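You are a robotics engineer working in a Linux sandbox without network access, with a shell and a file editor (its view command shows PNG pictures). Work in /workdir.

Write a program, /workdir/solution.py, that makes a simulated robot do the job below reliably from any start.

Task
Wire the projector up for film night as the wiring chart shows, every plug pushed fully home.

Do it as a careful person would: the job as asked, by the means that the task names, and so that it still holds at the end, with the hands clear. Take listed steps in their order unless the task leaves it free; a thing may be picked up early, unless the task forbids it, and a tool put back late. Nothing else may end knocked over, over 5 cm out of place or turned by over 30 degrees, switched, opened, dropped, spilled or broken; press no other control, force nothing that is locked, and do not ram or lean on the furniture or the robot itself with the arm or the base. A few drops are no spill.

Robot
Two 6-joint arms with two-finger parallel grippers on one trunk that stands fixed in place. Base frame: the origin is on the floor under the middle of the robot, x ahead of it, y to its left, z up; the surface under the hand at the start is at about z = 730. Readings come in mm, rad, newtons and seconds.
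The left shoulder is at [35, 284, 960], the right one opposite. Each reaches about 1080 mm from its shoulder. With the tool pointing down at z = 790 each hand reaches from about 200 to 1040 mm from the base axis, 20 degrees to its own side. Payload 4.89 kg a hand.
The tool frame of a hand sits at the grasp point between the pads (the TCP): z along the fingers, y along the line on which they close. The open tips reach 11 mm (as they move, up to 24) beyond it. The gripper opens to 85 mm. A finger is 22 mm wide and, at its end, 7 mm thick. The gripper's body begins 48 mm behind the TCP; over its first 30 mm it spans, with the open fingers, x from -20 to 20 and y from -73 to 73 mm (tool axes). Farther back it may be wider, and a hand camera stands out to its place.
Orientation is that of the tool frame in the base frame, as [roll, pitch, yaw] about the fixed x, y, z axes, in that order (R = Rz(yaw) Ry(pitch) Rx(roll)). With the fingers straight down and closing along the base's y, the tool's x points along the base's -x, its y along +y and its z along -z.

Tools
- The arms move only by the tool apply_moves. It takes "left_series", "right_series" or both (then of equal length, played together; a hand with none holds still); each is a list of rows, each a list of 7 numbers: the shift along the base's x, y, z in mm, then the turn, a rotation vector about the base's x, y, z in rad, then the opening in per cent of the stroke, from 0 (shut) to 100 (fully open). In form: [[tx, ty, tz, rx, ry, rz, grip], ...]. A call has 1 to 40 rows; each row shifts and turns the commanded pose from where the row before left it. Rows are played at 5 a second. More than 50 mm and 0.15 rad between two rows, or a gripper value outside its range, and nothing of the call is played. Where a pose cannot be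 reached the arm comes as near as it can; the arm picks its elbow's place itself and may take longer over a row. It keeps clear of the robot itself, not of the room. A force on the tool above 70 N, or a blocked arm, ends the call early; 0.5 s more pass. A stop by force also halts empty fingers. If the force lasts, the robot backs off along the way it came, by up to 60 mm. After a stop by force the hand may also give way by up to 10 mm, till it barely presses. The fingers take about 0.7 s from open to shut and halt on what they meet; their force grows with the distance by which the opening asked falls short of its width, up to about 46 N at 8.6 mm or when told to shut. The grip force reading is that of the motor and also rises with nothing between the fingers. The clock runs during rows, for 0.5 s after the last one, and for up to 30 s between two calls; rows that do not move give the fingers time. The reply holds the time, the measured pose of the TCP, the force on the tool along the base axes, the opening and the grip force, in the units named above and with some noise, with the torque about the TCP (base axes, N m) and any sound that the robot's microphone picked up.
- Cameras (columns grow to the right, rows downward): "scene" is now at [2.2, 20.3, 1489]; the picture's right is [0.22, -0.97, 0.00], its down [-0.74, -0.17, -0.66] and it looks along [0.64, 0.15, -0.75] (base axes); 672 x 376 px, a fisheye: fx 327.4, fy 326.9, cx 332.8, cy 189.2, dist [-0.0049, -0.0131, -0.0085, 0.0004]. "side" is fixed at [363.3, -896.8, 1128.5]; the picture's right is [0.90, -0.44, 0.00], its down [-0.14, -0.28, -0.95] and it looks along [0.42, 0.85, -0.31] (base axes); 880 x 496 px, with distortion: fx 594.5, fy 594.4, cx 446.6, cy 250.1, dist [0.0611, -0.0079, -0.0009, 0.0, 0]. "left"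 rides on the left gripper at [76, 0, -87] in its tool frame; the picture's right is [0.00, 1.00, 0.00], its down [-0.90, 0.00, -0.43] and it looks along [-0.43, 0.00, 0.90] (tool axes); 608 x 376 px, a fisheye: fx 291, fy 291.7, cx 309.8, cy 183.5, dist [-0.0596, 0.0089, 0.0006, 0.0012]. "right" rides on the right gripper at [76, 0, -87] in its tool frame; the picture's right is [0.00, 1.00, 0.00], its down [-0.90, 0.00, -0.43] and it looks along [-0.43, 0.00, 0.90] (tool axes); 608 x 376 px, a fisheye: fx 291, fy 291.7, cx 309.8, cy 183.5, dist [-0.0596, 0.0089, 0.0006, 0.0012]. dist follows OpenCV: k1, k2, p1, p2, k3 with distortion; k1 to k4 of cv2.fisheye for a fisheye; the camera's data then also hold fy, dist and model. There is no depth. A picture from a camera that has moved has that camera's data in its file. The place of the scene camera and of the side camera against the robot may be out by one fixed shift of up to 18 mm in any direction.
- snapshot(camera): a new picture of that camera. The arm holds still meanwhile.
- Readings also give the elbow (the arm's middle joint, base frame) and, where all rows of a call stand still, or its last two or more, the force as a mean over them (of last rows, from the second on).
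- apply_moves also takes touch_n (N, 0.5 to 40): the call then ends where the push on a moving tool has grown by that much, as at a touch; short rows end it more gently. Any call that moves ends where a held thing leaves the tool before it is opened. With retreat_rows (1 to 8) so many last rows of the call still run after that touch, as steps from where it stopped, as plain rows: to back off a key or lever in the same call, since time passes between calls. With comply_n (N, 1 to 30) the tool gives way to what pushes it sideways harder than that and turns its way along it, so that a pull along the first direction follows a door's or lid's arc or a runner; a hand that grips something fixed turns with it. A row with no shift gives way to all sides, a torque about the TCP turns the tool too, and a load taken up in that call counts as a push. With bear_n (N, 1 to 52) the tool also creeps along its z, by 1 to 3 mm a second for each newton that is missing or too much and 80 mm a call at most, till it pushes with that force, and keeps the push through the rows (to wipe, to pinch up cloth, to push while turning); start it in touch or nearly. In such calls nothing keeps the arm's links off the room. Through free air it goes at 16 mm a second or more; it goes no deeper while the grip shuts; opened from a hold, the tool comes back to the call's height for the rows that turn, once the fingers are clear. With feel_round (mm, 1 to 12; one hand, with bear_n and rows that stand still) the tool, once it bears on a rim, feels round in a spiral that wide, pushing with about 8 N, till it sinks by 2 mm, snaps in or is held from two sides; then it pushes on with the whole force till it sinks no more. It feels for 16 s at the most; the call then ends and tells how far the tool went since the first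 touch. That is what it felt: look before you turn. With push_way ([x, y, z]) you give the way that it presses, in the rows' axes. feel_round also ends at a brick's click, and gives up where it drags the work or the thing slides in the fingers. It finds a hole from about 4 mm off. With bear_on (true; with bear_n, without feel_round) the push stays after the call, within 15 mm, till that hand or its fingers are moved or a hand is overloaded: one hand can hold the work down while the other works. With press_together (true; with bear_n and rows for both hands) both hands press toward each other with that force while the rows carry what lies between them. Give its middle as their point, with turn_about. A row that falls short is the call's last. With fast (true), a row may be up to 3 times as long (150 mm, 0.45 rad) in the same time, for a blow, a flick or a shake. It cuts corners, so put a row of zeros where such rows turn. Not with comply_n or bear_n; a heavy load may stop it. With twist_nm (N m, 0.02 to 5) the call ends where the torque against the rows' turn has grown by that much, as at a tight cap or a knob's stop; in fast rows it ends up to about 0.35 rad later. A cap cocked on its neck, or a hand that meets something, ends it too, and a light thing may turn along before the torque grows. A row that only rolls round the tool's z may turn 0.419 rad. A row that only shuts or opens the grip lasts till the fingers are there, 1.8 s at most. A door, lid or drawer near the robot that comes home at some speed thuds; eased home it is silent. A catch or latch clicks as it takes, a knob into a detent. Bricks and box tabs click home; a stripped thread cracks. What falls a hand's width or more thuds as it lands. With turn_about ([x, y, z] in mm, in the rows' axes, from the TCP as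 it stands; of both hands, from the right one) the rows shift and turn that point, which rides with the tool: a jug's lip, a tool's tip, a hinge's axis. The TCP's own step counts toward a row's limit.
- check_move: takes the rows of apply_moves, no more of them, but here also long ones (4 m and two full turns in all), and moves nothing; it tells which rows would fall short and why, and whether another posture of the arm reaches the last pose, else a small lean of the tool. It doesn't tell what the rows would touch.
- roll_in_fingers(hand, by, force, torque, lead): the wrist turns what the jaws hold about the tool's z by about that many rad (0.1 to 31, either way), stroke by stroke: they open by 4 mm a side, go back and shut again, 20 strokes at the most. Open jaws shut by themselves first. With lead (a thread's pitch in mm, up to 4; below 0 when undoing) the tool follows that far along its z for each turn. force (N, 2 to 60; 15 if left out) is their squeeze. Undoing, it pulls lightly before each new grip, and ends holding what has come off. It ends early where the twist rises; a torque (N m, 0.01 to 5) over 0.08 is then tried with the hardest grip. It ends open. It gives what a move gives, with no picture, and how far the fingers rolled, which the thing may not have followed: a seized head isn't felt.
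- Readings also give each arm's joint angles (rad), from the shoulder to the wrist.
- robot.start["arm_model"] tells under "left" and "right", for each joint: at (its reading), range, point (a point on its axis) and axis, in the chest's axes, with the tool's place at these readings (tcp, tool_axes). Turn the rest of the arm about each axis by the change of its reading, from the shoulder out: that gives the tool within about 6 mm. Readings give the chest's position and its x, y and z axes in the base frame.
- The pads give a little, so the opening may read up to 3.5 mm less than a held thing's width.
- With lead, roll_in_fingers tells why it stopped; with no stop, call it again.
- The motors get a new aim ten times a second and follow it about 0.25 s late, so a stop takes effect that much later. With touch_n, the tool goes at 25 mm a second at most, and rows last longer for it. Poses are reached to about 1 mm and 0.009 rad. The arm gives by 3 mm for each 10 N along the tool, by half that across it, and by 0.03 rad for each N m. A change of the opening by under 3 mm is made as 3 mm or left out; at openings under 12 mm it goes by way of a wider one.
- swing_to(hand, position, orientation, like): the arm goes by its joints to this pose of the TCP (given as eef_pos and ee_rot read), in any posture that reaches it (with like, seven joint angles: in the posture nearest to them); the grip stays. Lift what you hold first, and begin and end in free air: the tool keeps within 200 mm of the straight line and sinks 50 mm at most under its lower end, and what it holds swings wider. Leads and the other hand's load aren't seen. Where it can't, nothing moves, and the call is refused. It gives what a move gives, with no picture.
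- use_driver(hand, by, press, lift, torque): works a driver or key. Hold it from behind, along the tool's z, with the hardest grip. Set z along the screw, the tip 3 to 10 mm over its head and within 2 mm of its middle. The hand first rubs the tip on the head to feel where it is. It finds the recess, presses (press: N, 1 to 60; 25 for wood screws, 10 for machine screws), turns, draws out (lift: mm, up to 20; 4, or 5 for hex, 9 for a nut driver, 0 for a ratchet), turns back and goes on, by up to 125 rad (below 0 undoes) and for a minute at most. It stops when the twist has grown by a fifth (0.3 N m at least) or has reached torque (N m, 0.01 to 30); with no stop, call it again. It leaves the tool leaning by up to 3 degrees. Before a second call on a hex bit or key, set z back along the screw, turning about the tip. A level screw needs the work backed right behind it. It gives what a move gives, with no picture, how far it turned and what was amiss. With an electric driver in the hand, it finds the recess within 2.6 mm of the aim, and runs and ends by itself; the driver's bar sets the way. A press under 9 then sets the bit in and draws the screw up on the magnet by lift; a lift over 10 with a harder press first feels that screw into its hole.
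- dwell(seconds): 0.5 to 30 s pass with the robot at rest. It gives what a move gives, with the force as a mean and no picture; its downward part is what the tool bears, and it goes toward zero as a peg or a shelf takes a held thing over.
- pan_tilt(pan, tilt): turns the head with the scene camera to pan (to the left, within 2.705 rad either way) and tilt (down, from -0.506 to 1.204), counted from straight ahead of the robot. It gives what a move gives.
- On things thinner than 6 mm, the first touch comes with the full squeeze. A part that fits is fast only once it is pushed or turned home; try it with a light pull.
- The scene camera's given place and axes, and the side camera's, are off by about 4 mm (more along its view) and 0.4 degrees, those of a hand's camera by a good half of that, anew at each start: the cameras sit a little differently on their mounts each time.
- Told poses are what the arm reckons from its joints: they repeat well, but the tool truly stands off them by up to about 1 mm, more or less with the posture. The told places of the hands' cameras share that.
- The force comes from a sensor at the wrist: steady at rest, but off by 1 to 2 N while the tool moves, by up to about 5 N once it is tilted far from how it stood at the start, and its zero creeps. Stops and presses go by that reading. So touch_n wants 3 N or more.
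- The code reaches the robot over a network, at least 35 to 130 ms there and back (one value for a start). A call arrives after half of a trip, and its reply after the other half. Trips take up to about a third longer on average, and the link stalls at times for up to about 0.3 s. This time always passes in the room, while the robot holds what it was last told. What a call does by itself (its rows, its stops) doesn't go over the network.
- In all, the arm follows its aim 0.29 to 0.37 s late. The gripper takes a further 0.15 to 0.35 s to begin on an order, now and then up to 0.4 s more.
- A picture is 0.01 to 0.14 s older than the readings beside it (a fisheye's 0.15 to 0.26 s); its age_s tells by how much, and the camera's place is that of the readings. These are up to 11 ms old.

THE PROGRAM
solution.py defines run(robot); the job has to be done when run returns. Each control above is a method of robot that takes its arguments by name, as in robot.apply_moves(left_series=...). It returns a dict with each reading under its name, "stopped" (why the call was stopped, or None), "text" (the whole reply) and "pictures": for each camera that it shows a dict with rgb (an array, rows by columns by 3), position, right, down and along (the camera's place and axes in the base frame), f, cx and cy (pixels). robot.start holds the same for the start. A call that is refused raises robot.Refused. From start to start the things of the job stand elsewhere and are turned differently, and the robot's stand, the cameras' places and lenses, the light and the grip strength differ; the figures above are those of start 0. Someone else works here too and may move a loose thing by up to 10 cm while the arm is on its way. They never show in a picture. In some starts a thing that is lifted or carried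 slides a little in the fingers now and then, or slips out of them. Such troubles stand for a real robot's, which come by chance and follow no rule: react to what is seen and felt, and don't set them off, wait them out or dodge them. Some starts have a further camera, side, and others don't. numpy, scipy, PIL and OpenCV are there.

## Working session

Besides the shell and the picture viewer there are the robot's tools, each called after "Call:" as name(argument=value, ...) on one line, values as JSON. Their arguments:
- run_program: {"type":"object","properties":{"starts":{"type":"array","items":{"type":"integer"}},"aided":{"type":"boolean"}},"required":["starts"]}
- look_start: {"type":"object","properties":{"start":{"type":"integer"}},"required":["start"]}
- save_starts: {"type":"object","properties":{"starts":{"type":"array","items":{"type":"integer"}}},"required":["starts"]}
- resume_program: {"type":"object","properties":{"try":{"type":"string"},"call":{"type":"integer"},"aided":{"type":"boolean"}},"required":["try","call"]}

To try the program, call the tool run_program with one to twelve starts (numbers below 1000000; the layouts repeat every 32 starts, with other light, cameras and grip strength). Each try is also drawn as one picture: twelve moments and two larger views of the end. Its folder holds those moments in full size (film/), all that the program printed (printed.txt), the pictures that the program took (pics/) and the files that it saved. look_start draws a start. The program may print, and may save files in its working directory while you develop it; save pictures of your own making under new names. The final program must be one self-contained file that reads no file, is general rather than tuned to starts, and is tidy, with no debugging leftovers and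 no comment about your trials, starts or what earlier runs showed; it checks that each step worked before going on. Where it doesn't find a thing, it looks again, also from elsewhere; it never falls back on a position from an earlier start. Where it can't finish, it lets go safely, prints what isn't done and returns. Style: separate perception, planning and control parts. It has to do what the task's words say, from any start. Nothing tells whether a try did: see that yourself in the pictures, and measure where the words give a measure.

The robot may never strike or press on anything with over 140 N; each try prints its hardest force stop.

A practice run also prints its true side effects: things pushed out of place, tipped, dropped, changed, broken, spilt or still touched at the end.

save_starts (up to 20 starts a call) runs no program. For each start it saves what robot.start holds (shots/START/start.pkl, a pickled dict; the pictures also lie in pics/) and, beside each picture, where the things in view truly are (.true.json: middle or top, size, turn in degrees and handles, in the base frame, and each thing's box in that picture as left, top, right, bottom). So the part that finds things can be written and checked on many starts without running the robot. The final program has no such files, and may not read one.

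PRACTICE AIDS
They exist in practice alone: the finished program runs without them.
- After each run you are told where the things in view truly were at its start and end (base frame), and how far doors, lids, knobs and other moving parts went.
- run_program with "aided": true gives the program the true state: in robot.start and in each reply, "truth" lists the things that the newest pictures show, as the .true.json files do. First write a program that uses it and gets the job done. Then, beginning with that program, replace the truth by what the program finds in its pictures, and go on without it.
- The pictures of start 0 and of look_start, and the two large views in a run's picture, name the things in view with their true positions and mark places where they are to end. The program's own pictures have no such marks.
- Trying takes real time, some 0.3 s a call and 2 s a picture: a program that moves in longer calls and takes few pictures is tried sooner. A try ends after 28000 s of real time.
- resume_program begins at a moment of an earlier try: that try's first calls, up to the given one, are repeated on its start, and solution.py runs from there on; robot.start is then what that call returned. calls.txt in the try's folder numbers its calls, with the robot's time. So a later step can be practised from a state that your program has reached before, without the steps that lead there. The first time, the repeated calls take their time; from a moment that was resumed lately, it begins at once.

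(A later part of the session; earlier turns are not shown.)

Call:
run_program(starts=[1,3,5,8,11,19,21,23,26,28,30,31], aided=true)

```text
start 1: the program ran to its end; ended at 92 s after 48 calls; force stops 0; side effects: none; picture: runs/008_start1/film.png
truly, at the start (base frame, mm): red lead middle [806.0, 66.0, 733.0]; red plug middle [797.0, 269.0, 736.0], turned -7.0 degrees; red plug middle [832.0, -134.0, 736.0], turned -178.0 degrees; green lead middle [675.0, -4.0, 733.0]; green plug middle [656.0, 267.0, 735.0], turned 3.0 degrees; green plug middle [688.0, -276.0, 735.0], turned -177.0 degrees; black lead middle [796.0, -104.0, 734.0]; black plug middle [844.0, 135.0, 736.0], turned -10.0 degrees; black plug middle [744.0, -343.0, 736.0], turned 169.0 degrees; blue lead middle [649.0, -214.0, 733.0]; blue plug middle [634.0, -8.0, 737.0], turned 4.0 degrees; blue plug middle [660.0, -420.0, 737.0], turned -176.0 degrees
truly, at the end (base frame, mm): red lead middle [806.0, 66.0, 733.0]; red plug middle [797.0, 269.0, 736.0], turned -7.0 degrees; red plug middle [832.0, -134.0, 736.0], turned -178.0 degrees; green lead middle [675.0, -4.0, 733.0]; green plug middle [656.0, 267.0, 735.0], turned 3.0 degrees; green plug middle [688.0, -276.0, 735.0], turned -177.0 degrees; black lead middle [796.0, -104.0, 734.0]; black plug middle [844.0, 135.0, 736.0], turned -10.0 degrees; black plug middle [744.0, -343.0, 736.0], turned 169.0 degrees; blue lead middle [649.0, -214.0, 733.0]; blue plug middle [634.0, -8.0, 737.0], turned 4.0 degrees; blue plug middle [660.0, -420.0, 737.0], turned -176.0 degrees; loudspeaker middle [943.0, 317.0, 806.0], turned -80.0 degrees

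start 3: the program ran to its end; ended at 91 s after 48 calls; force stops 0; side effects: none; picture: runs/008_start3/film.png
truly, at the start (base frame, mm): red lead middle [812.0, 61.0, 733.0]; red plug middle [811.0, 265.0, 736.0], turned 0.0 degrees; red plug middle [810.0, -144.0, 736.0], turned 180.0 degrees; green lead middle [747.0, -171.0, 733.0]; green plug middle [682.0, 92.0, 735.0], turned 12.0 degrees; green plug middle [796.0, -436.0, 735.0], turned -178.0 degrees; black lead middle [761.0, -309.0, 733.0]; black plug middle [760.0, -77.0, 736.0], turned 22.0 degrees; black plug middle [757.0, -548.0, 736.0], turned -174.0 degrees; blue lead middle [693.0, -335.0, 733.0]; blue plug middle [671.0, -130.0, 737.0], turned 6.0 degrees; blue plug middle [711.0, -541.0, 737.0], turned -174.0 degrees
truly, at the end (base frame, mm): red lead middle [812.0, 61.0, 733.0]; red plug middle [811.0, 265.0, 736.0], turned 0.0 degrees; red plug middle [810.0, -144.0, 736.0], turned 180.0 degrees; green lead middle [747.0, -171.0, 733.0]; green plug middle [682.0, 92.0, 735.0], turned 12.0 degrees; green plug middle [796.0, -436.0, 735.0], turned -178.0 degrees; black lead middle [761.0, -309.0, 733.0]; black plug middle [760.0, -77.0, 736.0], turned 22.0 degrees; black plug middle [757.0, -548.0, 736.0], turned -174.0 degrees; blue lead middle [693.0, -335.0, 733.0]; blue plug middle [671.0, -130.0, 737.0], turned 6.0 degrees; blue plug middle [711.0, -541.0, 737.0], turned -174.0 degrees

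start 5: the program ran to its end; ended at 94 s after 48 calls; force stops 0; side effects: none; picture: runs/008_start5/film.png
truly, at the start (base frame, mm): red lead middle [799.0, 97.0, 733.0]; red plug middle [775.0, 300.0, 736.0], turned 14.0 degrees; red plug middle [810.0, -107.0, 736.0], turned -175.0 degrees; green lead middle [764.0, -55.0, 733.0]; green plug middle [866.0, 196.0, 735.0], turned -30.0 degrees; green plug middle [706.0, -319.0, 735.0], turned 173.0 degrees; black lead middle [745.0, -175.0, 734.0]; black plug middle [743.0, 70.0, 736.0], turned -3.0 degrees; black plug middle [741.0, -419.0, 736.0], turned -180.0 degrees; blue lead middle [644.0, -235.0, 733.0]; blue plug middle [660.0, -30.0, 737.0], turned -5.0 degrees; blue plug middle [624.0, -441.0, 737.0], turned 175.0 degrees; loudspeaker middle [927.0, 294.0, 806.0], turned -100.0 degrees
truly, at the end (base frame, mm): red lead middle [799.0, 97.0, 733.0]; red plug middle [775.0, 300.0, 736.0], turned 14.0 degrees; red plug middle [810.0, -107.0, 736.0], turned -175.0 degrees; green lead middle [764.0, -55.0, 733.0]; green plug middle [866.0, 196.0, 735.0], turned -30.0 degrees; green plug middle [706.0, -319.0, 735.0], turned 173.0 degrees; black lead middle [745.0, -175.0, 734.0]; black plug middle [743.0, 70.0, 736.0], turned -3.0 degrees; black plug middle [741.0, -419.0, 736.0], turned -180.0 degrees; blue lead middle [644.0, -235.0, 733.0]; blue plug middle [660.0, -30.0, 737.0], turned -5.0 degrees; blue plug middle [624.0, -441.0, 737.0], turned 175.0 degrees; loudspeaker middle [927.0, 294.0, 806.0], turned -100.0 degrees

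start 8: the program ran to its end; ended at 94 s after 48 calls; force stops 0; side effects: none; picture: runs/008_start8/film.png
truly, at the start (base frame, mm): red lead middle [873.0, 195.0, 733.0]; red plug middle [865.0, 400.0, 736.0], turned 2.0 degrees; red plug middle [877.0, -9.0, 736.0], turned -178.0 degrees; green lead middle [789.0, -2.0, 733.0]; green plug middle [830.0, 262.0, 735.0], turned 1.0 degrees; green plug middle [766.0, -269.0, 735.0], turned -174.0 degrees; black lead middle [799.0, -78.0, 734.0]; black plug middle [790.0, 166.0, 736.0], turned 0.0 degrees; black plug middle [804.0, -322.0, 736.0], turned -178.0 degrees; blue lead middle [723.0, -234.0, 733.0]; blue plug middle [686.0, -31.0, 737.0], turned 10.0 degrees; blue plug middle [756.0, -438.0, 737.0], turned -170.0 degrees
truly, at the end (base frame, mm): red lead middle [873.0, 195.0, 733.0]; red plug middle [865.0, 400.0, 736.0], turned 2.0 degrees; red plug middle [877.0, -9.0, 736.0], turned -178.0 degrees; green lead middle [789.0, -2.0, 733.0]; green plug middle [830.0, 262.0, 735.0], turned 1.0 degrees; green plug middle [766.0, -269.0, 735.0], turned -174.0 degrees; black lead middle [799.0, -78.0, 734.0]; black plug middle [790.0, 166.0, 736.0], turned 0.0 degrees; black plug middle [804.0, -322.0, 736.0], turned -178.0 degrees; blue lead middle [723.0, -234.0, 733.0]; blue plug middle [686.0, -31.0, 737.0], turned 10.0 degrees; blue plug middle [756.0, -438.0, 737.0], turned -170.0 degrees; loudspeaker middle [979.0, 347.0, 806.0], turned -92.0 degrees

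start 11: the program ran to its end; ended at 90 s after 48 calls; force stops 0; side effects: none; picture: runs/008_start11/film.png
truly, at the start (base frame, mm): red lead middle [800.0, 218.0, 733.0]; red plug middle [785.0, 423.0, 736.0], turned 4.0 degrees; red plug middle [811.0, 14.0, 736.0], turned -176.0 degrees; green lead middle [773.0, 119.0, 733.0]; green plug middle [727.0, 387.0, 735.0], turned 9.0 degrees; green plug middle [813.0, -150.0, 735.0], turned -173.0 degrees; black lead middle [801.0, -172.0, 733.0]; black plug middle [746.0, 67.0, 736.0], turned 15.0 degrees; black plug middle [836.0, -414.0, 736.0], turned -173.0 degrees; blue lead middle [658.0, -211.0, 733.0]; blue plug middle [648.0, -4.0, 737.0], turned 2.0 degrees; blue plug middle [664.0, -417.0, 737.0], turned -178.0 degrees; loudspeaker middle [918.0, 359.0, 806.0], turned -75.0 degrees
truly, at the end (base frame, mm): red lead middle [800.0, 218.0, 733.0]; red plug middle [785.0, 423.0, 736.0], turned 4.0 degrees; red plug middle [811.0, 14.0, 736.0], turned -176.0 degrees; green lead middle [773.0, 119.0, 733.0]; green plug middle [727.0, 387.0, 735.0], turned 9.0 degrees; green plug middle [813.0, -150.0, 735.0], turned -173.0 degrees; black lead middle [801.0, -172.0, 733.0]; black plug middle [746.0, 67.0, 736.0], turned 15.0 degrees; black plug middle [836.0, -414.0, 736.0], turned -173.0 degrees; blue lead middle [658.0, -211.0, 733.0]; blue plug middle [648.0, -4.0, 737.0], turned 2.0 degrees; blue plug middle [664.0, -417.0, 737.0], turned -178.0 degrees; loudspeaker middle [918.0, 359.0, 806.0], turned -75.0 degrees

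start 19: the program ran to its end; ended at 92 s after 48 calls; force stops 0; side effects: none; picture: runs/008_start19/film.png
truly, at the start (base frame, mm): red lead middle [813.0, 77.0, 733.0]; red plug middle [792.0, 280.0, 736.0], turned 7.0 degrees; red plug middle [796.0, -124.0, 740.0], turned 166.0 degrees; green lead middle [773.0, 9.0, 733.0]; green plug middle [739.0, 279.0, 735.0], turned 7.0 degrees; green plug middle [803.0, -261.0, 735.0], turned -173.0 degrees; black lead middle [842.0, -192.0, 733.0]; black plug middle [842.0, 52.0, 736.0], turned 0.0 degrees; black plug middle [839.0, -437.0, 736.0], turned 180.0 degrees; blue lead middle [671.0, -27.0, 733.0]; blue plug middle [624.0, 174.0, 737.0], turned 13.0 degrees; blue plug middle [715.0, -228.0, 737.0], turned -167.0 degrees; loudspeaker middle [935.0, 355.0, 806.0], turned -64.0 degrees
truly, at the end (base frame, mm): red lead middle [813.0, 77.0, 733.0]; red plug middle [792.0, 280.0, 736.0], turned 7.0 degrees; red plug middle [796.0, -124.0, 740.0], turned 166.0 degrees; green lead middle [773.0, 9.0, 733.0]; green plug middle [739.0, 279.0, 735.0], turned 7.0 degrees; green plug middle [803.0, -261.0, 735.0], turned -173.0 degrees; black lead middle [842.0, -192.0, 733.0]; black plug middle [842.0, 52.0, 736.0], turned 0.0 degrees; black plug middle [839.0, -437.0, 736.0], turned 180.0 degrees; blue lead middle [671.0, -27.0, 733.0]; blue plug middle [624.0, 174.0, 737.0], turned 13.0 degrees; blue plug middle [715.0, -228.0, 737.0], turned -167.0 degrees; loudspeaker middle [935.0, 355.0, 806.0], turned -64.0 degrees

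start 21: the program ran to its end; ended at 92 s after 48 calls; force stops 0; side effects: none; picture: runs/008_start21/film.png
truly, at the start (base frame, mm): red lead middle [809.0, -13.0, 733.0]; red plug middle [799.0, 192.0, 736.0], turned 2.0 degrees; red plug middle [815.0, -218.0, 736.0], turned -178.0 degrees; green lead middle [733.0, -174.0, 733.0]; green plug middle [757.0, 97.0, 735.0], turned -7.0 degrees; green plug middle [680.0, -441.0, 735.0], turned 171.0 degrees; black lead middle [704.0, -215.0, 734.0]; black plug middle [656.0, 21.0, 736.0], turned 14.0 degrees; black plug middle [775.0, -446.0, 736.0], turned -160.0 degrees; blue lead middle [731.0, -410.0, 733.0]; blue plug middle [667.0, -215.0, 737.0], turned 14.0 degrees; blue plug middle [791.0, -608.0, 737.0], turned -162.0 degrees; loudspeaker middle [934.0, 193.0, 806.0], turned -76.0 degrees
truly, at the end (base frame, mm): red lead middle [809.0, -13.0, 733.0]; red plug middle [799.0, 192.0, 736.0], turned 2.0 degrees; red plug middle [815.0, -218.0, 736.0], turned -178.0 degrees; green lead middle [733.0, -174.0, 733.0]; green plug middle [757.0, 97.0, 735.0], turned -7.0 degrees; green plug middle [680.0, -441.0, 735.0], turned 171.0 degrees; black lead middle [704.0, -215.0, 734.0]; black plug middle [656.0, 21.0, 736.0], turned 14.0 degrees; black plug middle [775.0, -446.0, 736.0], turned -160.0 degrees; blue lead middle [731.0, -410.0, 733.0]; blue plug middle [667.0, -215.0, 737.0], turned 14.0 degrees; blue plug middle [791.0, -608.0, 737.0], turned -162.0 degrees

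start 23: the program ran to its end; ended at 93 s after 48 calls; force stops 0; side effects: none; picture: runs/008_start23/film.png
truly, at the start (base frame, mm): red lead middle [749.0, 95.0, 733.0]; red plug middle [766.0, 299.0, 736.0], turned -5.0 degrees; red plug middle [728.0, -109.0, 736.0], turned 175.0 degrees; green lead middle [802.0, -13.0, 733.0]; green plug middle [822.0, 258.0, 735.0], turned -5.0 degrees; green plug middle [777.0, -284.0, 735.0], turned 175.0 degrees; black lead middle [882.0, -5.0, 733.0]; black plug middle [875.0, 239.0, 736.0], turned 1.0 degrees; black plug middle [885.0, -250.0, 736.0], turned -179.0 degrees; blue lead middle [709.0, -148.0, 733.0]; blue plug middle [713.0, 58.0, 737.0], turned -2.0 degrees; blue plug middle [701.0, -355.0, 737.0], turned 178.0 degrees
truly, at the end (base frame, mm): red lead middle [749.0, 95.0, 733.0]; red plug middle [766.0, 299.0, 736.0], turned -5.0 degrees; red plug middle [728.0, -109.0, 736.0], turned 175.0 degrees; green lead middle [802.0, -13.0, 733.0]; green plug middle [822.0, 258.0, 735.0], turned -5.0 degrees; green plug middle [777.0, -284.0, 735.0], turned 175.0 degrees; black lead middle [882.0, -5.0, 733.0]; black plug middle [875.0, 239.0, 736.0], turned 1.0 degrees; black plug middle [885.0, -250.0, 736.0], turned -179.0 degrees; blue lead middle [709.0, -148.0, 733.0]; blue plug middle [713.0, 58.0, 737.0], turned -2.0 degrees; blue plug middle [701.0, -355.0, 737.0], turned 178.0 degrees; loudspeaker middle [982.0, 354.0, 806.0], turned -90.0 degrees

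start 26: the program ran to its end; ended at 91 s after 48 calls; force stops 0; side effects: none; picture: runs/008_start26/film.png
truly, at the start (base frame, mm): red lead middle [761.0, 56.0, 735.0]; red plug middle [719.0, 256.0, 736.0], turned 7.0 degrees; red plug middle [791.0, -145.0, 736.0], turned 178.0 degrees; green lead middle [695.0, -119.0, 733.0]; green plug middle [686.0, 153.0, 735.0], turned 2.0 degrees; green plug middle [701.0, -391.0, 735.0], turned -178.0 degrees; black lead middle [774.0, -116.0, 733.0]; black plug middle [764.0, 126.0, 736.0], turned 13.0 degrees; black plug middle [772.0, -360.0, 736.0], turned -178.0 degrees; blue lead middle [665.0, -324.0, 733.0]; blue plug middle [640.0, -119.0, 737.0], turned 7.0 degrees; blue plug middle [687.0, -529.0, 737.0], turned -173.0 degrees; loudspeaker middle [929.0, 242.0, 806.0], turned -98.0 degrees
truly, at the end (base frame, mm): red lead middle [761.0, 56.0, 735.0]; red plug middle [719.0, 256.0, 736.0], turned 7.0 degrees; red plug middle [791.0, -145.0, 736.0], turned 178.0 degrees; green lead middle [695.0, -119.0, 733.0]; green plug middle [686.0, 153.0, 735.0], turned 2.0 degrees; green plug middle [701.0, -391.0, 735.0], turned -178.0 degrees; black lead middle [774.0, -116.0, 733.0]; black plug middle [764.0, 126.0, 736.0], turned 13.0 degrees; black plug middle [772.0, -360.0, 736.0], turned -178.0 degrees; blue lead middle [665.0, -324.0, 733.0]; blue plug middle [640.0, -119.0, 737.0], turned 7.0 degrees; blue plug middle [687.0, -529.0, 737.0], turned -173.0 degrees; loudspeaker middle [929.0, 242.0, 806.0], turned -98.0 degrees

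start 28: the program ran to its end; ended at 92 s after 48 calls; force stops 0; side effects: none; picture: runs/008_start28/film.png
truly, at the start (base frame, mm): red lead middle [747.0, -12.0, 733.0]; red plug middle [676.0, 179.0, 736.0], turned 19.0 degrees; red plug middle [811.0, -206.0, 736.0], turned -166.0 degrees; green lead middle [720.0, 119.0, 734.0]; green plug middle [709.0, 382.0, 736.0], turned -4.0 degrees; green plug middle [843.0, -98.0, 736.0], turned -122.0 degrees; black lead middle [762.0, -215.0, 734.0]; black plug middle [777.0, 28.0, 736.0], turned -2.0 degrees; black plug middle [743.0, -459.0, 736.0], turned 177.0 degrees; blue lead middle [668.0, -239.0, 733.0]; blue plug middle [650.0, -33.0, 737.0], turned -2.0 degrees; blue plug middle [698.0, -443.0, 737.0], turned -174.0 degrees
truly, at the end (base frame, mm): red lead middle [747.0, -12.0, 733.0]; red plug middle [676.0, 179.0, 736.0], turned 19.0 degrees; red plug middle [811.0, -206.0, 736.0], turned -166.0 degrees; green lead middle [720.0, 119.0, 734.0]; green plug middle [709.0, 382.0, 736.0], turned -4.0 degrees; green plug middle [843.0, -98.0, 736.0], turned -122.0 degrees; black lead middle [762.0, -215.0, 734.0]; black plug middle [777.0, 28.0, 736.0], turned -2.0 degrees; black plug middle [743.0, -459.0, 736.0], turned 177.0 degrees; blue lead middle [668.0, -239.0, 733.0]; blue plug middle [650.0, -33.0, 737.0], turned -2.0 degrees; blue plug middle [698.0, -443.0, 737.0], turned -174.0 degrees; loudspeaker middle [923.0, 282.0, 806.0], turned -92.0 degrees

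start 30: the program ran to its end; ended at 96 s after 48 calls; force stops 0; side effects: none; picture: runs/008_start30/film.png
truly, at the start (base frame, mm): red lead middle [870.0, 170.0, 733.0]; red plug middle [863.0, 375.0, 736.0], turned 2.0 degrees; red plug middle [874.0, -34.0, 736.0], turned -178.0 degrees; green lead middle [825.0, 95.0, 733.0]; green plug middle [809.0, 366.0, 735.0], turned 3.0 degrees; green plug middle [837.0, -177.0, 735.0], turned -177.0 degrees; black lead middle [890.0, 23.0, 733.0]; black plug middle [896.0, 267.0, 736.0], turned -2.0 degrees; black plug middle [881.0, -222.0, 736.0], turned 178.0 degrees; blue lead middle [752.0, -194.0, 733.0]; blue plug middle [775.0, 12.0, 737.0], turned -7.0 degrees; blue plug middle [725.0, -398.0, 737.0], turned 173.0 degrees
truly, at the end (base frame, mm): red lead middle [870.0, 170.0, 733.0]; red plug middle [863.0, 375.0, 736.0], turned 2.0 degrees; red plug middle [874.0, -34.0, 736.0], turned -178.0 degrees; green lead middle [825.0, 95.0, 733.0]; green plug middle [809.0, 366.0, 735.0], turned 3.0 degrees; green plug middle [837.0, -177.0, 735.0], turned -177.0 degrees; black lead middle [890.0, 23.0, 733.0]; black plug middle [896.0, 267.0, 736.0], turned -2.0 degrees; black plug middle [881.0, -222.0, 736.0], turned 178.0 degrees; blue lead middle [752.0, -194.0, 733.0]; blue plug middle [775.0, 12.0, 737.0], turned -7.0 degrees; blue plug middle [725.0, -398.0, 737.0], turned 173.0 degrees

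start 31: the program ran to its end; ended at 92 s after 48 calls; force stops 0; side effects: none; picture: runs/008_start31/film.png
truly, at the start (base frame, mm): red lead middle [824.0, 102.0, 733.0]; red plug middle [819.0, 307.0, 736.0], turned 1.0 degrees; red plug middle [825.0, -103.0, 736.0], turned -179.0 degrees; green lead middle [701.0, 136.0, 733.0]; green plug middle [676.0, 407.0, 735.0], turned 5.0 degrees; green plug middle [722.0, -135.0, 735.0], turned -175.0 degrees; black lead middle [790.0, -235.0, 733.0]; black plug middle [774.0, 9.0, 736.0], turned 3.0 degrees; black plug middle [803.0, -479.0, 736.0], turned -177.0 degrees; blue lead middle [689.0, -66.0, 733.0]; blue plug middle [651.0, 137.0, 737.0], turned 10.0 degrees; blue plug middle [723.0, -270.0, 737.0], turned -170.0 degrees
truly, at the end (base frame, mm): red lead middle [824.0, 102.0, 733.0]; red plug middle [819.0, 307.0, 736.0], turned 1.0 degrees; red plug middle [825.0, -103.0, 736.0], turned -179.0 degrees; green lead middle [701.0, 136.0, 733.0]; green plug middle [676.0, 407.0, 735.0], turned 5.0 degrees; green plug middle [722.0, -135.0, 735.0], turned -175.0 degrees; black lead middle [790.0, -235.0, 733.0]; black plug middle [774.0, 9.0, 736.0], turned 3.0 degrees; black plug middle [803.0, -479.0, 736.0], turned -177.0 degrees; blue lead middle [689.0, -66.0, 733.0]; blue plug middle [651.0, 137.0, 737.0], turned 10.0 degrees; blue plug middle [723.0, -270.0, 737.0], turned -170.0 degrees; loudspeaker middle [925.0, 359.0, 806.0], turned -89.0 degrees
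```

```bash
cd /workdir; ls; ls parts dev runs; wc -l parts/*.py dev/*.py; cat parts/10_model.py
```

```text
dev
parts
pics
runs
shots
solution.py
start0
view
dev:
base.py
cam.py
harness.py
lib.py
mont.py
truth.py

parts:
10_model.py
20_cameras.py
30_sockets.py
50_reach.py
70_control.py

runs:
003_start0
004_start0
005_start0
006_start0
007_start0
008_start1
008_start11
008_start19
008_start21
008_start23
008_start26
008_start28
008_start3
008_start30
008_start31
008_start5
008_start8
  177 parts/10_model.py
   75 parts/20_cameras.py
  166 parts/30_sockets.py
   40 parts/50_reach.py
  138 parts/70_control.py
   70 dev/base.py
   41 dev/cam.py
   34 dev/harness.py
   17 dev/lib.py
   18 dev/mont.py
    7 dev/truth.py
  783 total
"""Wires the projector up as the wiring chart shows.

Lengths are in mm, forces in N and angles in rad; places are in the robot's base frame.
A heading is an angle about the upright axis, counted from the base's x.
"""
from dataclasses import dataclass, replace
from functools import lru_cache

import cv2
import numpy as np
from scipy import ndimage
from scipy.optimize import least_squares
from scipy.spatial.transform import Rotation

# =============================================================================
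# What the things and the robot look like
# =============================================================================

HANDS = ("left", "right")
UP = np.array([0.0, 0.0, 1.0])
TABLE_Z = 730.0


@dataclass(frozen=True)
class PlugShape:
    """A plug in its own frame: the origin in the middle of its body, x toward the pin."""
    width: float
    height: float
    pin: float
    round: bool
    socket: str


PLUGS = {
    "red": PlugShape(12.0, 12.0, 10.0, True, "POWER"),
    "green": PlugShape(11.0, 11.0, 14.0, True, "AUDIO"),
    "black": PlugShape(21.0, 12.0, 9.0, False, "VIDEO"),
    "blue": PlugShape(16.0, 14.0, 13.0, False, "LAN"),
}
HALF_BODY = 15.0
BOOT_END = -25.0
LEAD_WIDTH = 4.0


@dataclass(frozen=True)
class DeviceShape:
    """A device seen from its front. Sockets are given by their place to the right of the middle."""
    sockets: tuple
    light_print: bool
    width: float
    depth: float
    height: float
    plinth: bool


DEVICES = {
    "PROJECTOR": DeviceShape((("POWER", -89.5), ("AUDIO", -30.8), ("VIDEO 1", 29.6), ("VIDEO 2", 89.7)),
                             False, 250, 171, 93, False),
    "LOUDSPEAKER": DeviceShape((("AUDIO", 0.0),), True, 110, 159, 153, False),
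    "POWER SUPPLY": DeviceShape((("POWER", 0.0),), True, 74, 135, 80, True),
    "MODEM": DeviceShape((("LAN", -25.5), ("WAN", 25.5)), False, 106, 125, 79, True),
    "MEDIA PLAYER": DeviceShape((("VIDEO", -27.0), ("LAN", 27.0)), True, 112, 120, 77, True),
}
SOCKET_HEIGHT = 52.0
PLINTH_HEIGHT, PLINTH_SIDE, PLINTH_FRONT = 34.0, 12.0, 5.0
SOCKET_HOLES = {"POWER": (5.8, 5.8), "AUDIO": (3.9, 3.9), "VIDEO": (14.3, 4.9),
                "LAN": (12.1, 8.5), "WAN": (12.1, 8.5)}
SOCKET_RIM = 1.0
LABEL_EM, LABEL_RISE = 12.2, 17.5

# Bold sans capitals: the advance and the strokes' corners, in hundredths of an em.
GLYPHS = {
    "A": (72, "8,-3 35,69 37,69 64,-3; 19,23 53,23"),
    "C": (72, "63,52 54,62 39,65 23,61 13,48 11,34 13,21 23,8 39,4 54,8 64,19"),
    "D": (72, "14,-3 14,72; 14,63 36,63 51,58 59,47 61,34 59,22 51,10 37,6 14,6"),
    "E": (67, "14,-3 14,72; 14,63 56,63; 14,35 53,35; 14,6 58,6"),
    "I": (28, "14,-3 14,72"),
    "J": (56, "22,63 41,63; 41,72 41,20 37,8 26,4 15,8 9,17"),
    "K": (72, "14,-3 14,72; 62,72 16,29; 34,42 66,-3"),
    "L": (61, "14,-3 14,72; 14,6 53,6"),
    "M": (83, "13,-3 13,69 17,69 41,2 43,2 67,69 70,69 70,-3"),
    "N": (72, "13,-3 13,69 16,69 56,0 59,0 59,72"),
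    "O": (78, "39,65 23,61 14,50 11,34 14,19 23,8 39,4 55,8 64,19 67,34 64,50 55,61 39,65"),
    "P": (67, "14,-3 14,72; 14,63 40,63 52,58 56,47 52,35 40,30 14,30"),
    "R": (72, "14,-3 14,72; 14,63 44,63 56,58 60,48 56,37 44,32 14,32; 42,32 63,-3"),
    "S": (67, "54,54 47,62 33,65 19,62 13,51 19,41 47,31 56,20 50,8 34,4 18,7 10,17"),
    "T": (61, "6,63 55,63; 30,63 30,-3"),
    "U": (72, "13,72 13,25 18,10 36,4 53,10 59,25 59,72"),
    "V": (67, "7,72 32,0 35,0 60,72"),
    "W": (94, "7,72 24,0 27,0 46,69 48,69 67,0 70,0 87,72"),
    "Y": (67, "8,72 33,28 59,72; 33,28 33,-3"),
    "1": (56, "11,51 29,64; 30,72 30,-3; 11,5 48,5"),
    "2": (56, "11,52 17,62 28,65 40,61 44,51 38,38 18,22 10,8; 9,6 47,6"),
    " ": (28, ""),
}
CAP_HEIGHT, STROKE = 69, 14

FINGER_WIDTH, FINGER_THICKNESS, FULL_OPENING = 22.0, 7.0, 85.0
CAMERA_IN_TOOL = np.array([76.0, 0.0, -87.0])
CAMERA_TILT = np.radians(25.5)


# =============================================================================
# Geometry
# =============================================================================

def ahead(heading):
    return np.array([np.cos(heading), np.sin(heading), 0.0])


def rightward(heading):
    return np.array([np.sin(heading), -np.cos(heading), 0.0])


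def heading_of(vector):
    return np.arctan2(vector[1], vector[0])


def wrapped(angle):
    return (angle + np.pi) % (2 * np.pi) - np.pi


def turned(heading, pitch=0.0):
    """The frame whose x points along the heading, raised by pitch."""
    return Rotation.from_euler("yz", [-pitch, heading]).as_matrix()


def tool_axes(heading, lean):
    """Fingers down and leaning toward the heading, with the camera behind them."""
    return turned(heading, lean) @ np.diag([-1.0, 1.0, -1.0])


def grid(centre, right, down, width, height, step):
    """Points of a flat patch, as rows by columns by 3."""
    across, along = ((np.arange(n) - (n - 1) / 2) * step
                     for n in (round(width / step), round(height / step)))
    return centre + across[None, :, None] * right + along[:, None, None] * down


@dataclass
class Face:
    """A device's front: its middle at socket height, and the heading into the device."""
    name: str
    middle: np.ndarray
    heading: float
    score: float = 0.0

    @property
    def shape(self):
        return DEVICES[self.name]

    def point(self, right, up=0.0):
        return self.middle + right * rightward(self.heading) + up * UP

    def socket(self, label):
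        return self.point(dict(self.shape.sockets)[label])


@dataclass
class Plug:
    colour: str
    middle: np.ndarray
    heading: float
    pitch: float = 0.0
    score: float = 0.0

    @property
    def shape(self):
        return PLUGS[self.colour]

    @property
    def axes(self):
        return turned(self.heading, self.pitch)

    def point(self, along):
        return self.middle + along * self.axes[:, 0]
```

```bash
cd /workdir; cat parts/20_cameras.py parts/30_sockets.py
```

```text
# =============================================================================
# Perception: pictures
# =============================================================================

class View:
    """A picture of a hand's fisheye camera, whose mount is off by a shift and a turn."""

    def __init__(self, picture, opening, mount=np.zeros(6)):
        self.rgb = np.asarray(picture["rgb"], np.float32)
        self.grey = self.rgb.mean(axis=2)
        self.focus = np.array([picture["f"], picture["fy"]], float)
        self.centre = np.array([picture["cx"], picture["cy"]], float)
        self.lens = np.array(picture["dist"][:4], float)
        u, _, v = np.linalg.svd(np.array([picture[k] for k in ("right", "down", "along")], float))
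        self.told_axes = u @ v
        self.told_place = np.array(picture["position"], float)
        self.clear = self._clear_of_gripper(opening)
        self.set_mount(mount)

    def set_mount(self, mount):
        self.place = self.told_place + mount[:3] @ self.told_axes
        self.axes = Rotation.from_rotvec(mount[3:]).as_matrix() @ self.told_axes

    def _clear_of_gripper(self, opening):
        rows, columns = np.indices(self.grey.shape)
        aside, below = np.abs(columns - self.centre[0]), rows - self.centre[1]
        inner = 1.15 * opening - 18
        tip = 14 + 18 * (opening / FULL_OPENING) ** 2
        finger = (below > tip) & (aside > inner) & (aside < inner + 56 + 0.5 * (below - tip))
        links = (below > 78) & (aside > inner) & (aside < inner + 150 + 1.2 * (below - 78))
        return ~(finger | links | (below > 155) | (np.hypot(aside, below) > 292))

    def project(self, points):
        local = (points - self.place) @ self.axes.T
        radius = np.hypot(local[..., 0], local[..., 1]) + 1e-9
        angle = np.arctan2(radius, local[..., 2])
        bent = angle * np.polyval([*self.lens[::-1], 1.0], np.minimum(angle, 1.4) ** 2)
        return local[..., :2] * (bent / radius)[..., None] * self.focus + self.centre

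    def sample(self, image, points):
        """The image's values at the points, and whether each of them is in view."""
        pixels = self.project(points).astype(np.float32)
        seen = cv2.remap(self.clear.astype(np.uint8), pixels, None, cv2.INTER_NEAREST) > 0
        return cv2.remap(image, pixels, None, cv2.INTER_LINEAR), seen


def best_match(image, template):
    """The template's best correlation, and where: from the image's middle, in pixels."""
    scores = cv2.matchTemplate(image, template, cv2.TM_CCOEFF_NORMED)
    row, column = np.unravel_index(np.argmax(scores), scores.shape)

    def vertex(line, k):
        if not 0 < k < len(line) - 1:
            return k
        return k + 0.5 * (line[k + 1] - line[k - 1]) / (2 * line[k] - line[k + 1] - line[k - 1] + 1e-9)

    place = np.array([vertex(scores[row], column), vertex(scores[:, column], row)])
    return scores[row, column], place - (np.array(scores.shape[::-1]) - 1) / 2


@lru_cache(maxsize=None)
def lettering(text, stroke=STROKE):
    """The text's ink at 100 pixels an em."""
    ink = np.zeros((CAP_HEIGHT + 1, sum(GLYPHS[letter][0] for letter in text)), np.uint8)
    left = 0
    for letter in text:
        advance, strokes = GLYPHS[letter]
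        for line in filter(None, strokes.split(";")):
            corners = np.array([corner.split(",") for corner in line.split()], int)
            corners = (corners * [1, -1] + [left, CAP_HEIGHT]).astype(np.int32)
            cv2.polylines(ink, [corners], False, 1, stroke - 1)
        left += advance
    return ink.astype(np.float32)


# =============================================================================
# Perception: devices and their sockets
# =============================================================================

FINE = 0.125


@dataclass(frozen=True)
class Mark:
    """A part of a socket's drawing: its middle from the socket's, and its size."""
    right: float
    up: float
    width: float
    height: float


def label_width(label):
    return lettering(label).shape[1] * LABEL_EM / 100


def whole_mark(label):
    return Mark(0.0, 8.0, 2 * round(label_width(label) / 2) + 4.0, 32.0)


def hole_mark(label):
    width, height = SOCKET_HOLES[label.split()[0]]
    return Mark(0.0, 0.0, 2 * round(width / 2) + 8.0, 2 * round(height / 2) + 8.0)


def fine_marks(label):
    half = round(label_width(label) / 2) + 2.0
    return [hole_mark(label)] + [Mark(side * half / 2, LABEL_RISE, half, 12.0) for side in (-1, 1)]


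@lru_cache(maxsize=None)
def socket_drawing(label, light_print, mark, step):
    """How the mark looks from straight ahead: brighter than the case above 0, darker below."""
    points = grid(np.array([mark.right, mark.up]), np.array([1, 0]), np.array([0, -1]),
                  mark.width, mark.height, FINE)
    right, up = points[..., 0], points[..., 1]
    ink = lettering(label)
    scale = 100 / LABEL_EM
    text = ndimage.map_coordinates(ink, [(LABEL_RISE - up) * scale + (ink.shape[0] - 1) / 2,
                                         right * scale + (ink.shape[1] - 1) / 2], order=1)
    width, height = SOCKET_HOLES[label.split()[0]]
    if width == height:
        outside = np.hypot(right, up) - width / 2
    else:
        outside = np.maximum(np.abs(right) - width / 2, np.abs(up) - height / 2)
    print_tone, rim_tone, hole_tone = (1.0, 0.4, -0.2) if light_print else (-1.0, -0.45, -1.1)
    drawing = np.select([outside < 0, outside < SOCKET_RIM], [hole_tone, rim_tone], text * print_tone)
    drawing = cv2.GaussianBlur(drawing.astype(np.float32), (0, 0), max(0.5, 0.7 * step) / FINE)
    return cv2.resize(drawing, (round(mark.width / step), round(mark.height / step)),
                      interpolation=cv2.INTER_AREA)


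@dataclass
class Sighting:
    """Where a view shows a point of a face."""
    view: View
    right: float
    up: float
    pixel: np.ndarray
    score: float


def sight_mark(view, face, label, mark, radius, step=0.5):
    """Looks for a mark within the radius of where the face's pose puts it."""
    right = dict(face.shape.sockets)[label] + mark.right
    points = grid(face.point(right, mark.up), rightward(face.heading), -UP,
                  mark.width + 2 * radius, mark.height + 2 * radius, step)
    patch, seen = view.sample(view.grey, points)
    margin = round(radius / step)
    if seen[margin:-margin, margin:-margin].mean() < 0.85:
        return None
    patch[~seen] = np.median(patch[seen])
    score, shift = best_match(patch, socket_drawing(label, face.shape.light_print, mark, step))
    found = face.point(right + shift[0] * step, mark.up - shift[1] * step)
    return Sighting(view, right, mark.up, view.project(found), score)


def sight_face(views, face, radius, fine):
    sightings = [sight_mark(view, face, label, mark, radius)
                 for view in views for label, _ in face.shape.sockets
                 for mark in (fine_marks(label) if fine else [whole_mark(label)])]
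    return [s for s in sightings if s]


def solve_face(sightings, face, with_mount=False):
    """The pose, and if asked the camera's mount, that explain the sightings best."""
    views = {s.view for s in sightings}

    def posed(x):
        return replace(face, middle=x[:3].copy(), heading=x[3])

    def misfit(x):
        trial = posed(x)
        priors = [(x[2] - TABLE_Z - SOCKET_HEIGHT) / (3.0 if with_mount else 0.8), (x[3] - face.heading) / 0.15]
        if with_mount:
            for view in views:
                view.set_mount(x[4:])
            priors += [*(x[4:7] / 2.5), *(x[7:] / 0.005)]
        errors = [(s.view.project(trial.point(s.right, s.up)) - s.pixel) / 0.3 for s in sightings]
        return np.concatenate([np.ravel(errors), priors])

    first = np.r_[face.middle, face.heading, np.zeros(6 if with_mount else 0)]
    scale = np.array([1, 1, 1, 0.01, 1, 1, 1, 0.005, 0.005, 0.005])[:len(first)]
    best = least_squares(misfit, first, loss="soft_l1", x_scale=scale).x
    misfit(best)
    return posed(best), best[4:]


def fit_face(views, face, with_mount=False):
    """Sharpens a face's pose. Gives it with its score, or None; and the camera's mount."""
    mount = None
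    for radius, fine, least in ((12, False, 0.5), (4, False, 0.55), (2, True, 0.65), (2, True, 0.65)):
        sightings = [s for s in sight_face(views, face, radius, fine) if s.score > least]
        if len(sightings) < (2 if fine else 1):
            return None, None
        face, mount = solve_face(sightings, face, with_mount)
    per_socket = {}
    for s in sight_face(views, face, 1, False):
        per_socket[s.right] = max(per_socket.get(s.right, 0.0), s.score)
    if 2 * len(per_socket) < len(face.shape.sockets) or not per_socket:
        return None, None
    return replace(face, score=float(np.mean(list(per_socket.values())))), mount


def guess_faces(view, names):
    """Sweeps upright strips at socket height through the view; gives the likeliest poses by device."""
    step, length = 1.0, 560
    distances = np.arange(110.0, 400.0, 2.0)
    band = whole_mark("POWER")
    rows, band_z = round(band.height / step), TABLE_Z + SOCKET_HEIGHT + band.up
    guesses = {name: [] for name in names}
    for heading in np.radians(np.arange(-36, 37, 9)):
        right, into = rightward(heading), ahead(heading)
        foot = np.array([*view.place[:2], band_z])
        strips = np.concatenate([grid(foot + d * into, right, -UP, length, band.height, step) for d in distances])
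        image, seen = view.sample(view.grey, strips)
        image[~seen] = np.median(image)
        for name in names:
            shape = DEVICES[name]
            for label, place in shape.sockets[:2]:
                drawing = socket_drawing(label, shape.light_print, whole_mark(label), step)
                scores = cv2.matchTemplate(image, drawing, cv2.TM_CCOEFF_NORMED)[::rows]
                k, column = np.unravel_index(np.argmax(scores), scores.shape)
                aside = (column - (scores.shape[1] - 1) / 2) * step
                middle = foot + distances[k] * into + (aside - place) * right - band.up * UP
                guesses[name].append(Face(name, middle, heading, scores[k, column]))
    return guesses


def find_faces(views, names):
    """The fronts of those of the named devices that the views show."""
    guesses = [guess_faces(view, names) for view in views]
    faces = {}
    for name in names:
        likeliest = sorted((g for by_name in guesses for g in by_name[name]), key=lambda g: -g.score)[:4]
        fitted = [face for face, _ in (fit_face(views, g) for g in likeliest) if face]
        best = max(fitted, key=lambda face: face.score, default=None)
        if best and best.score > 0.62:
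            faces[name] = best
    return faces
```

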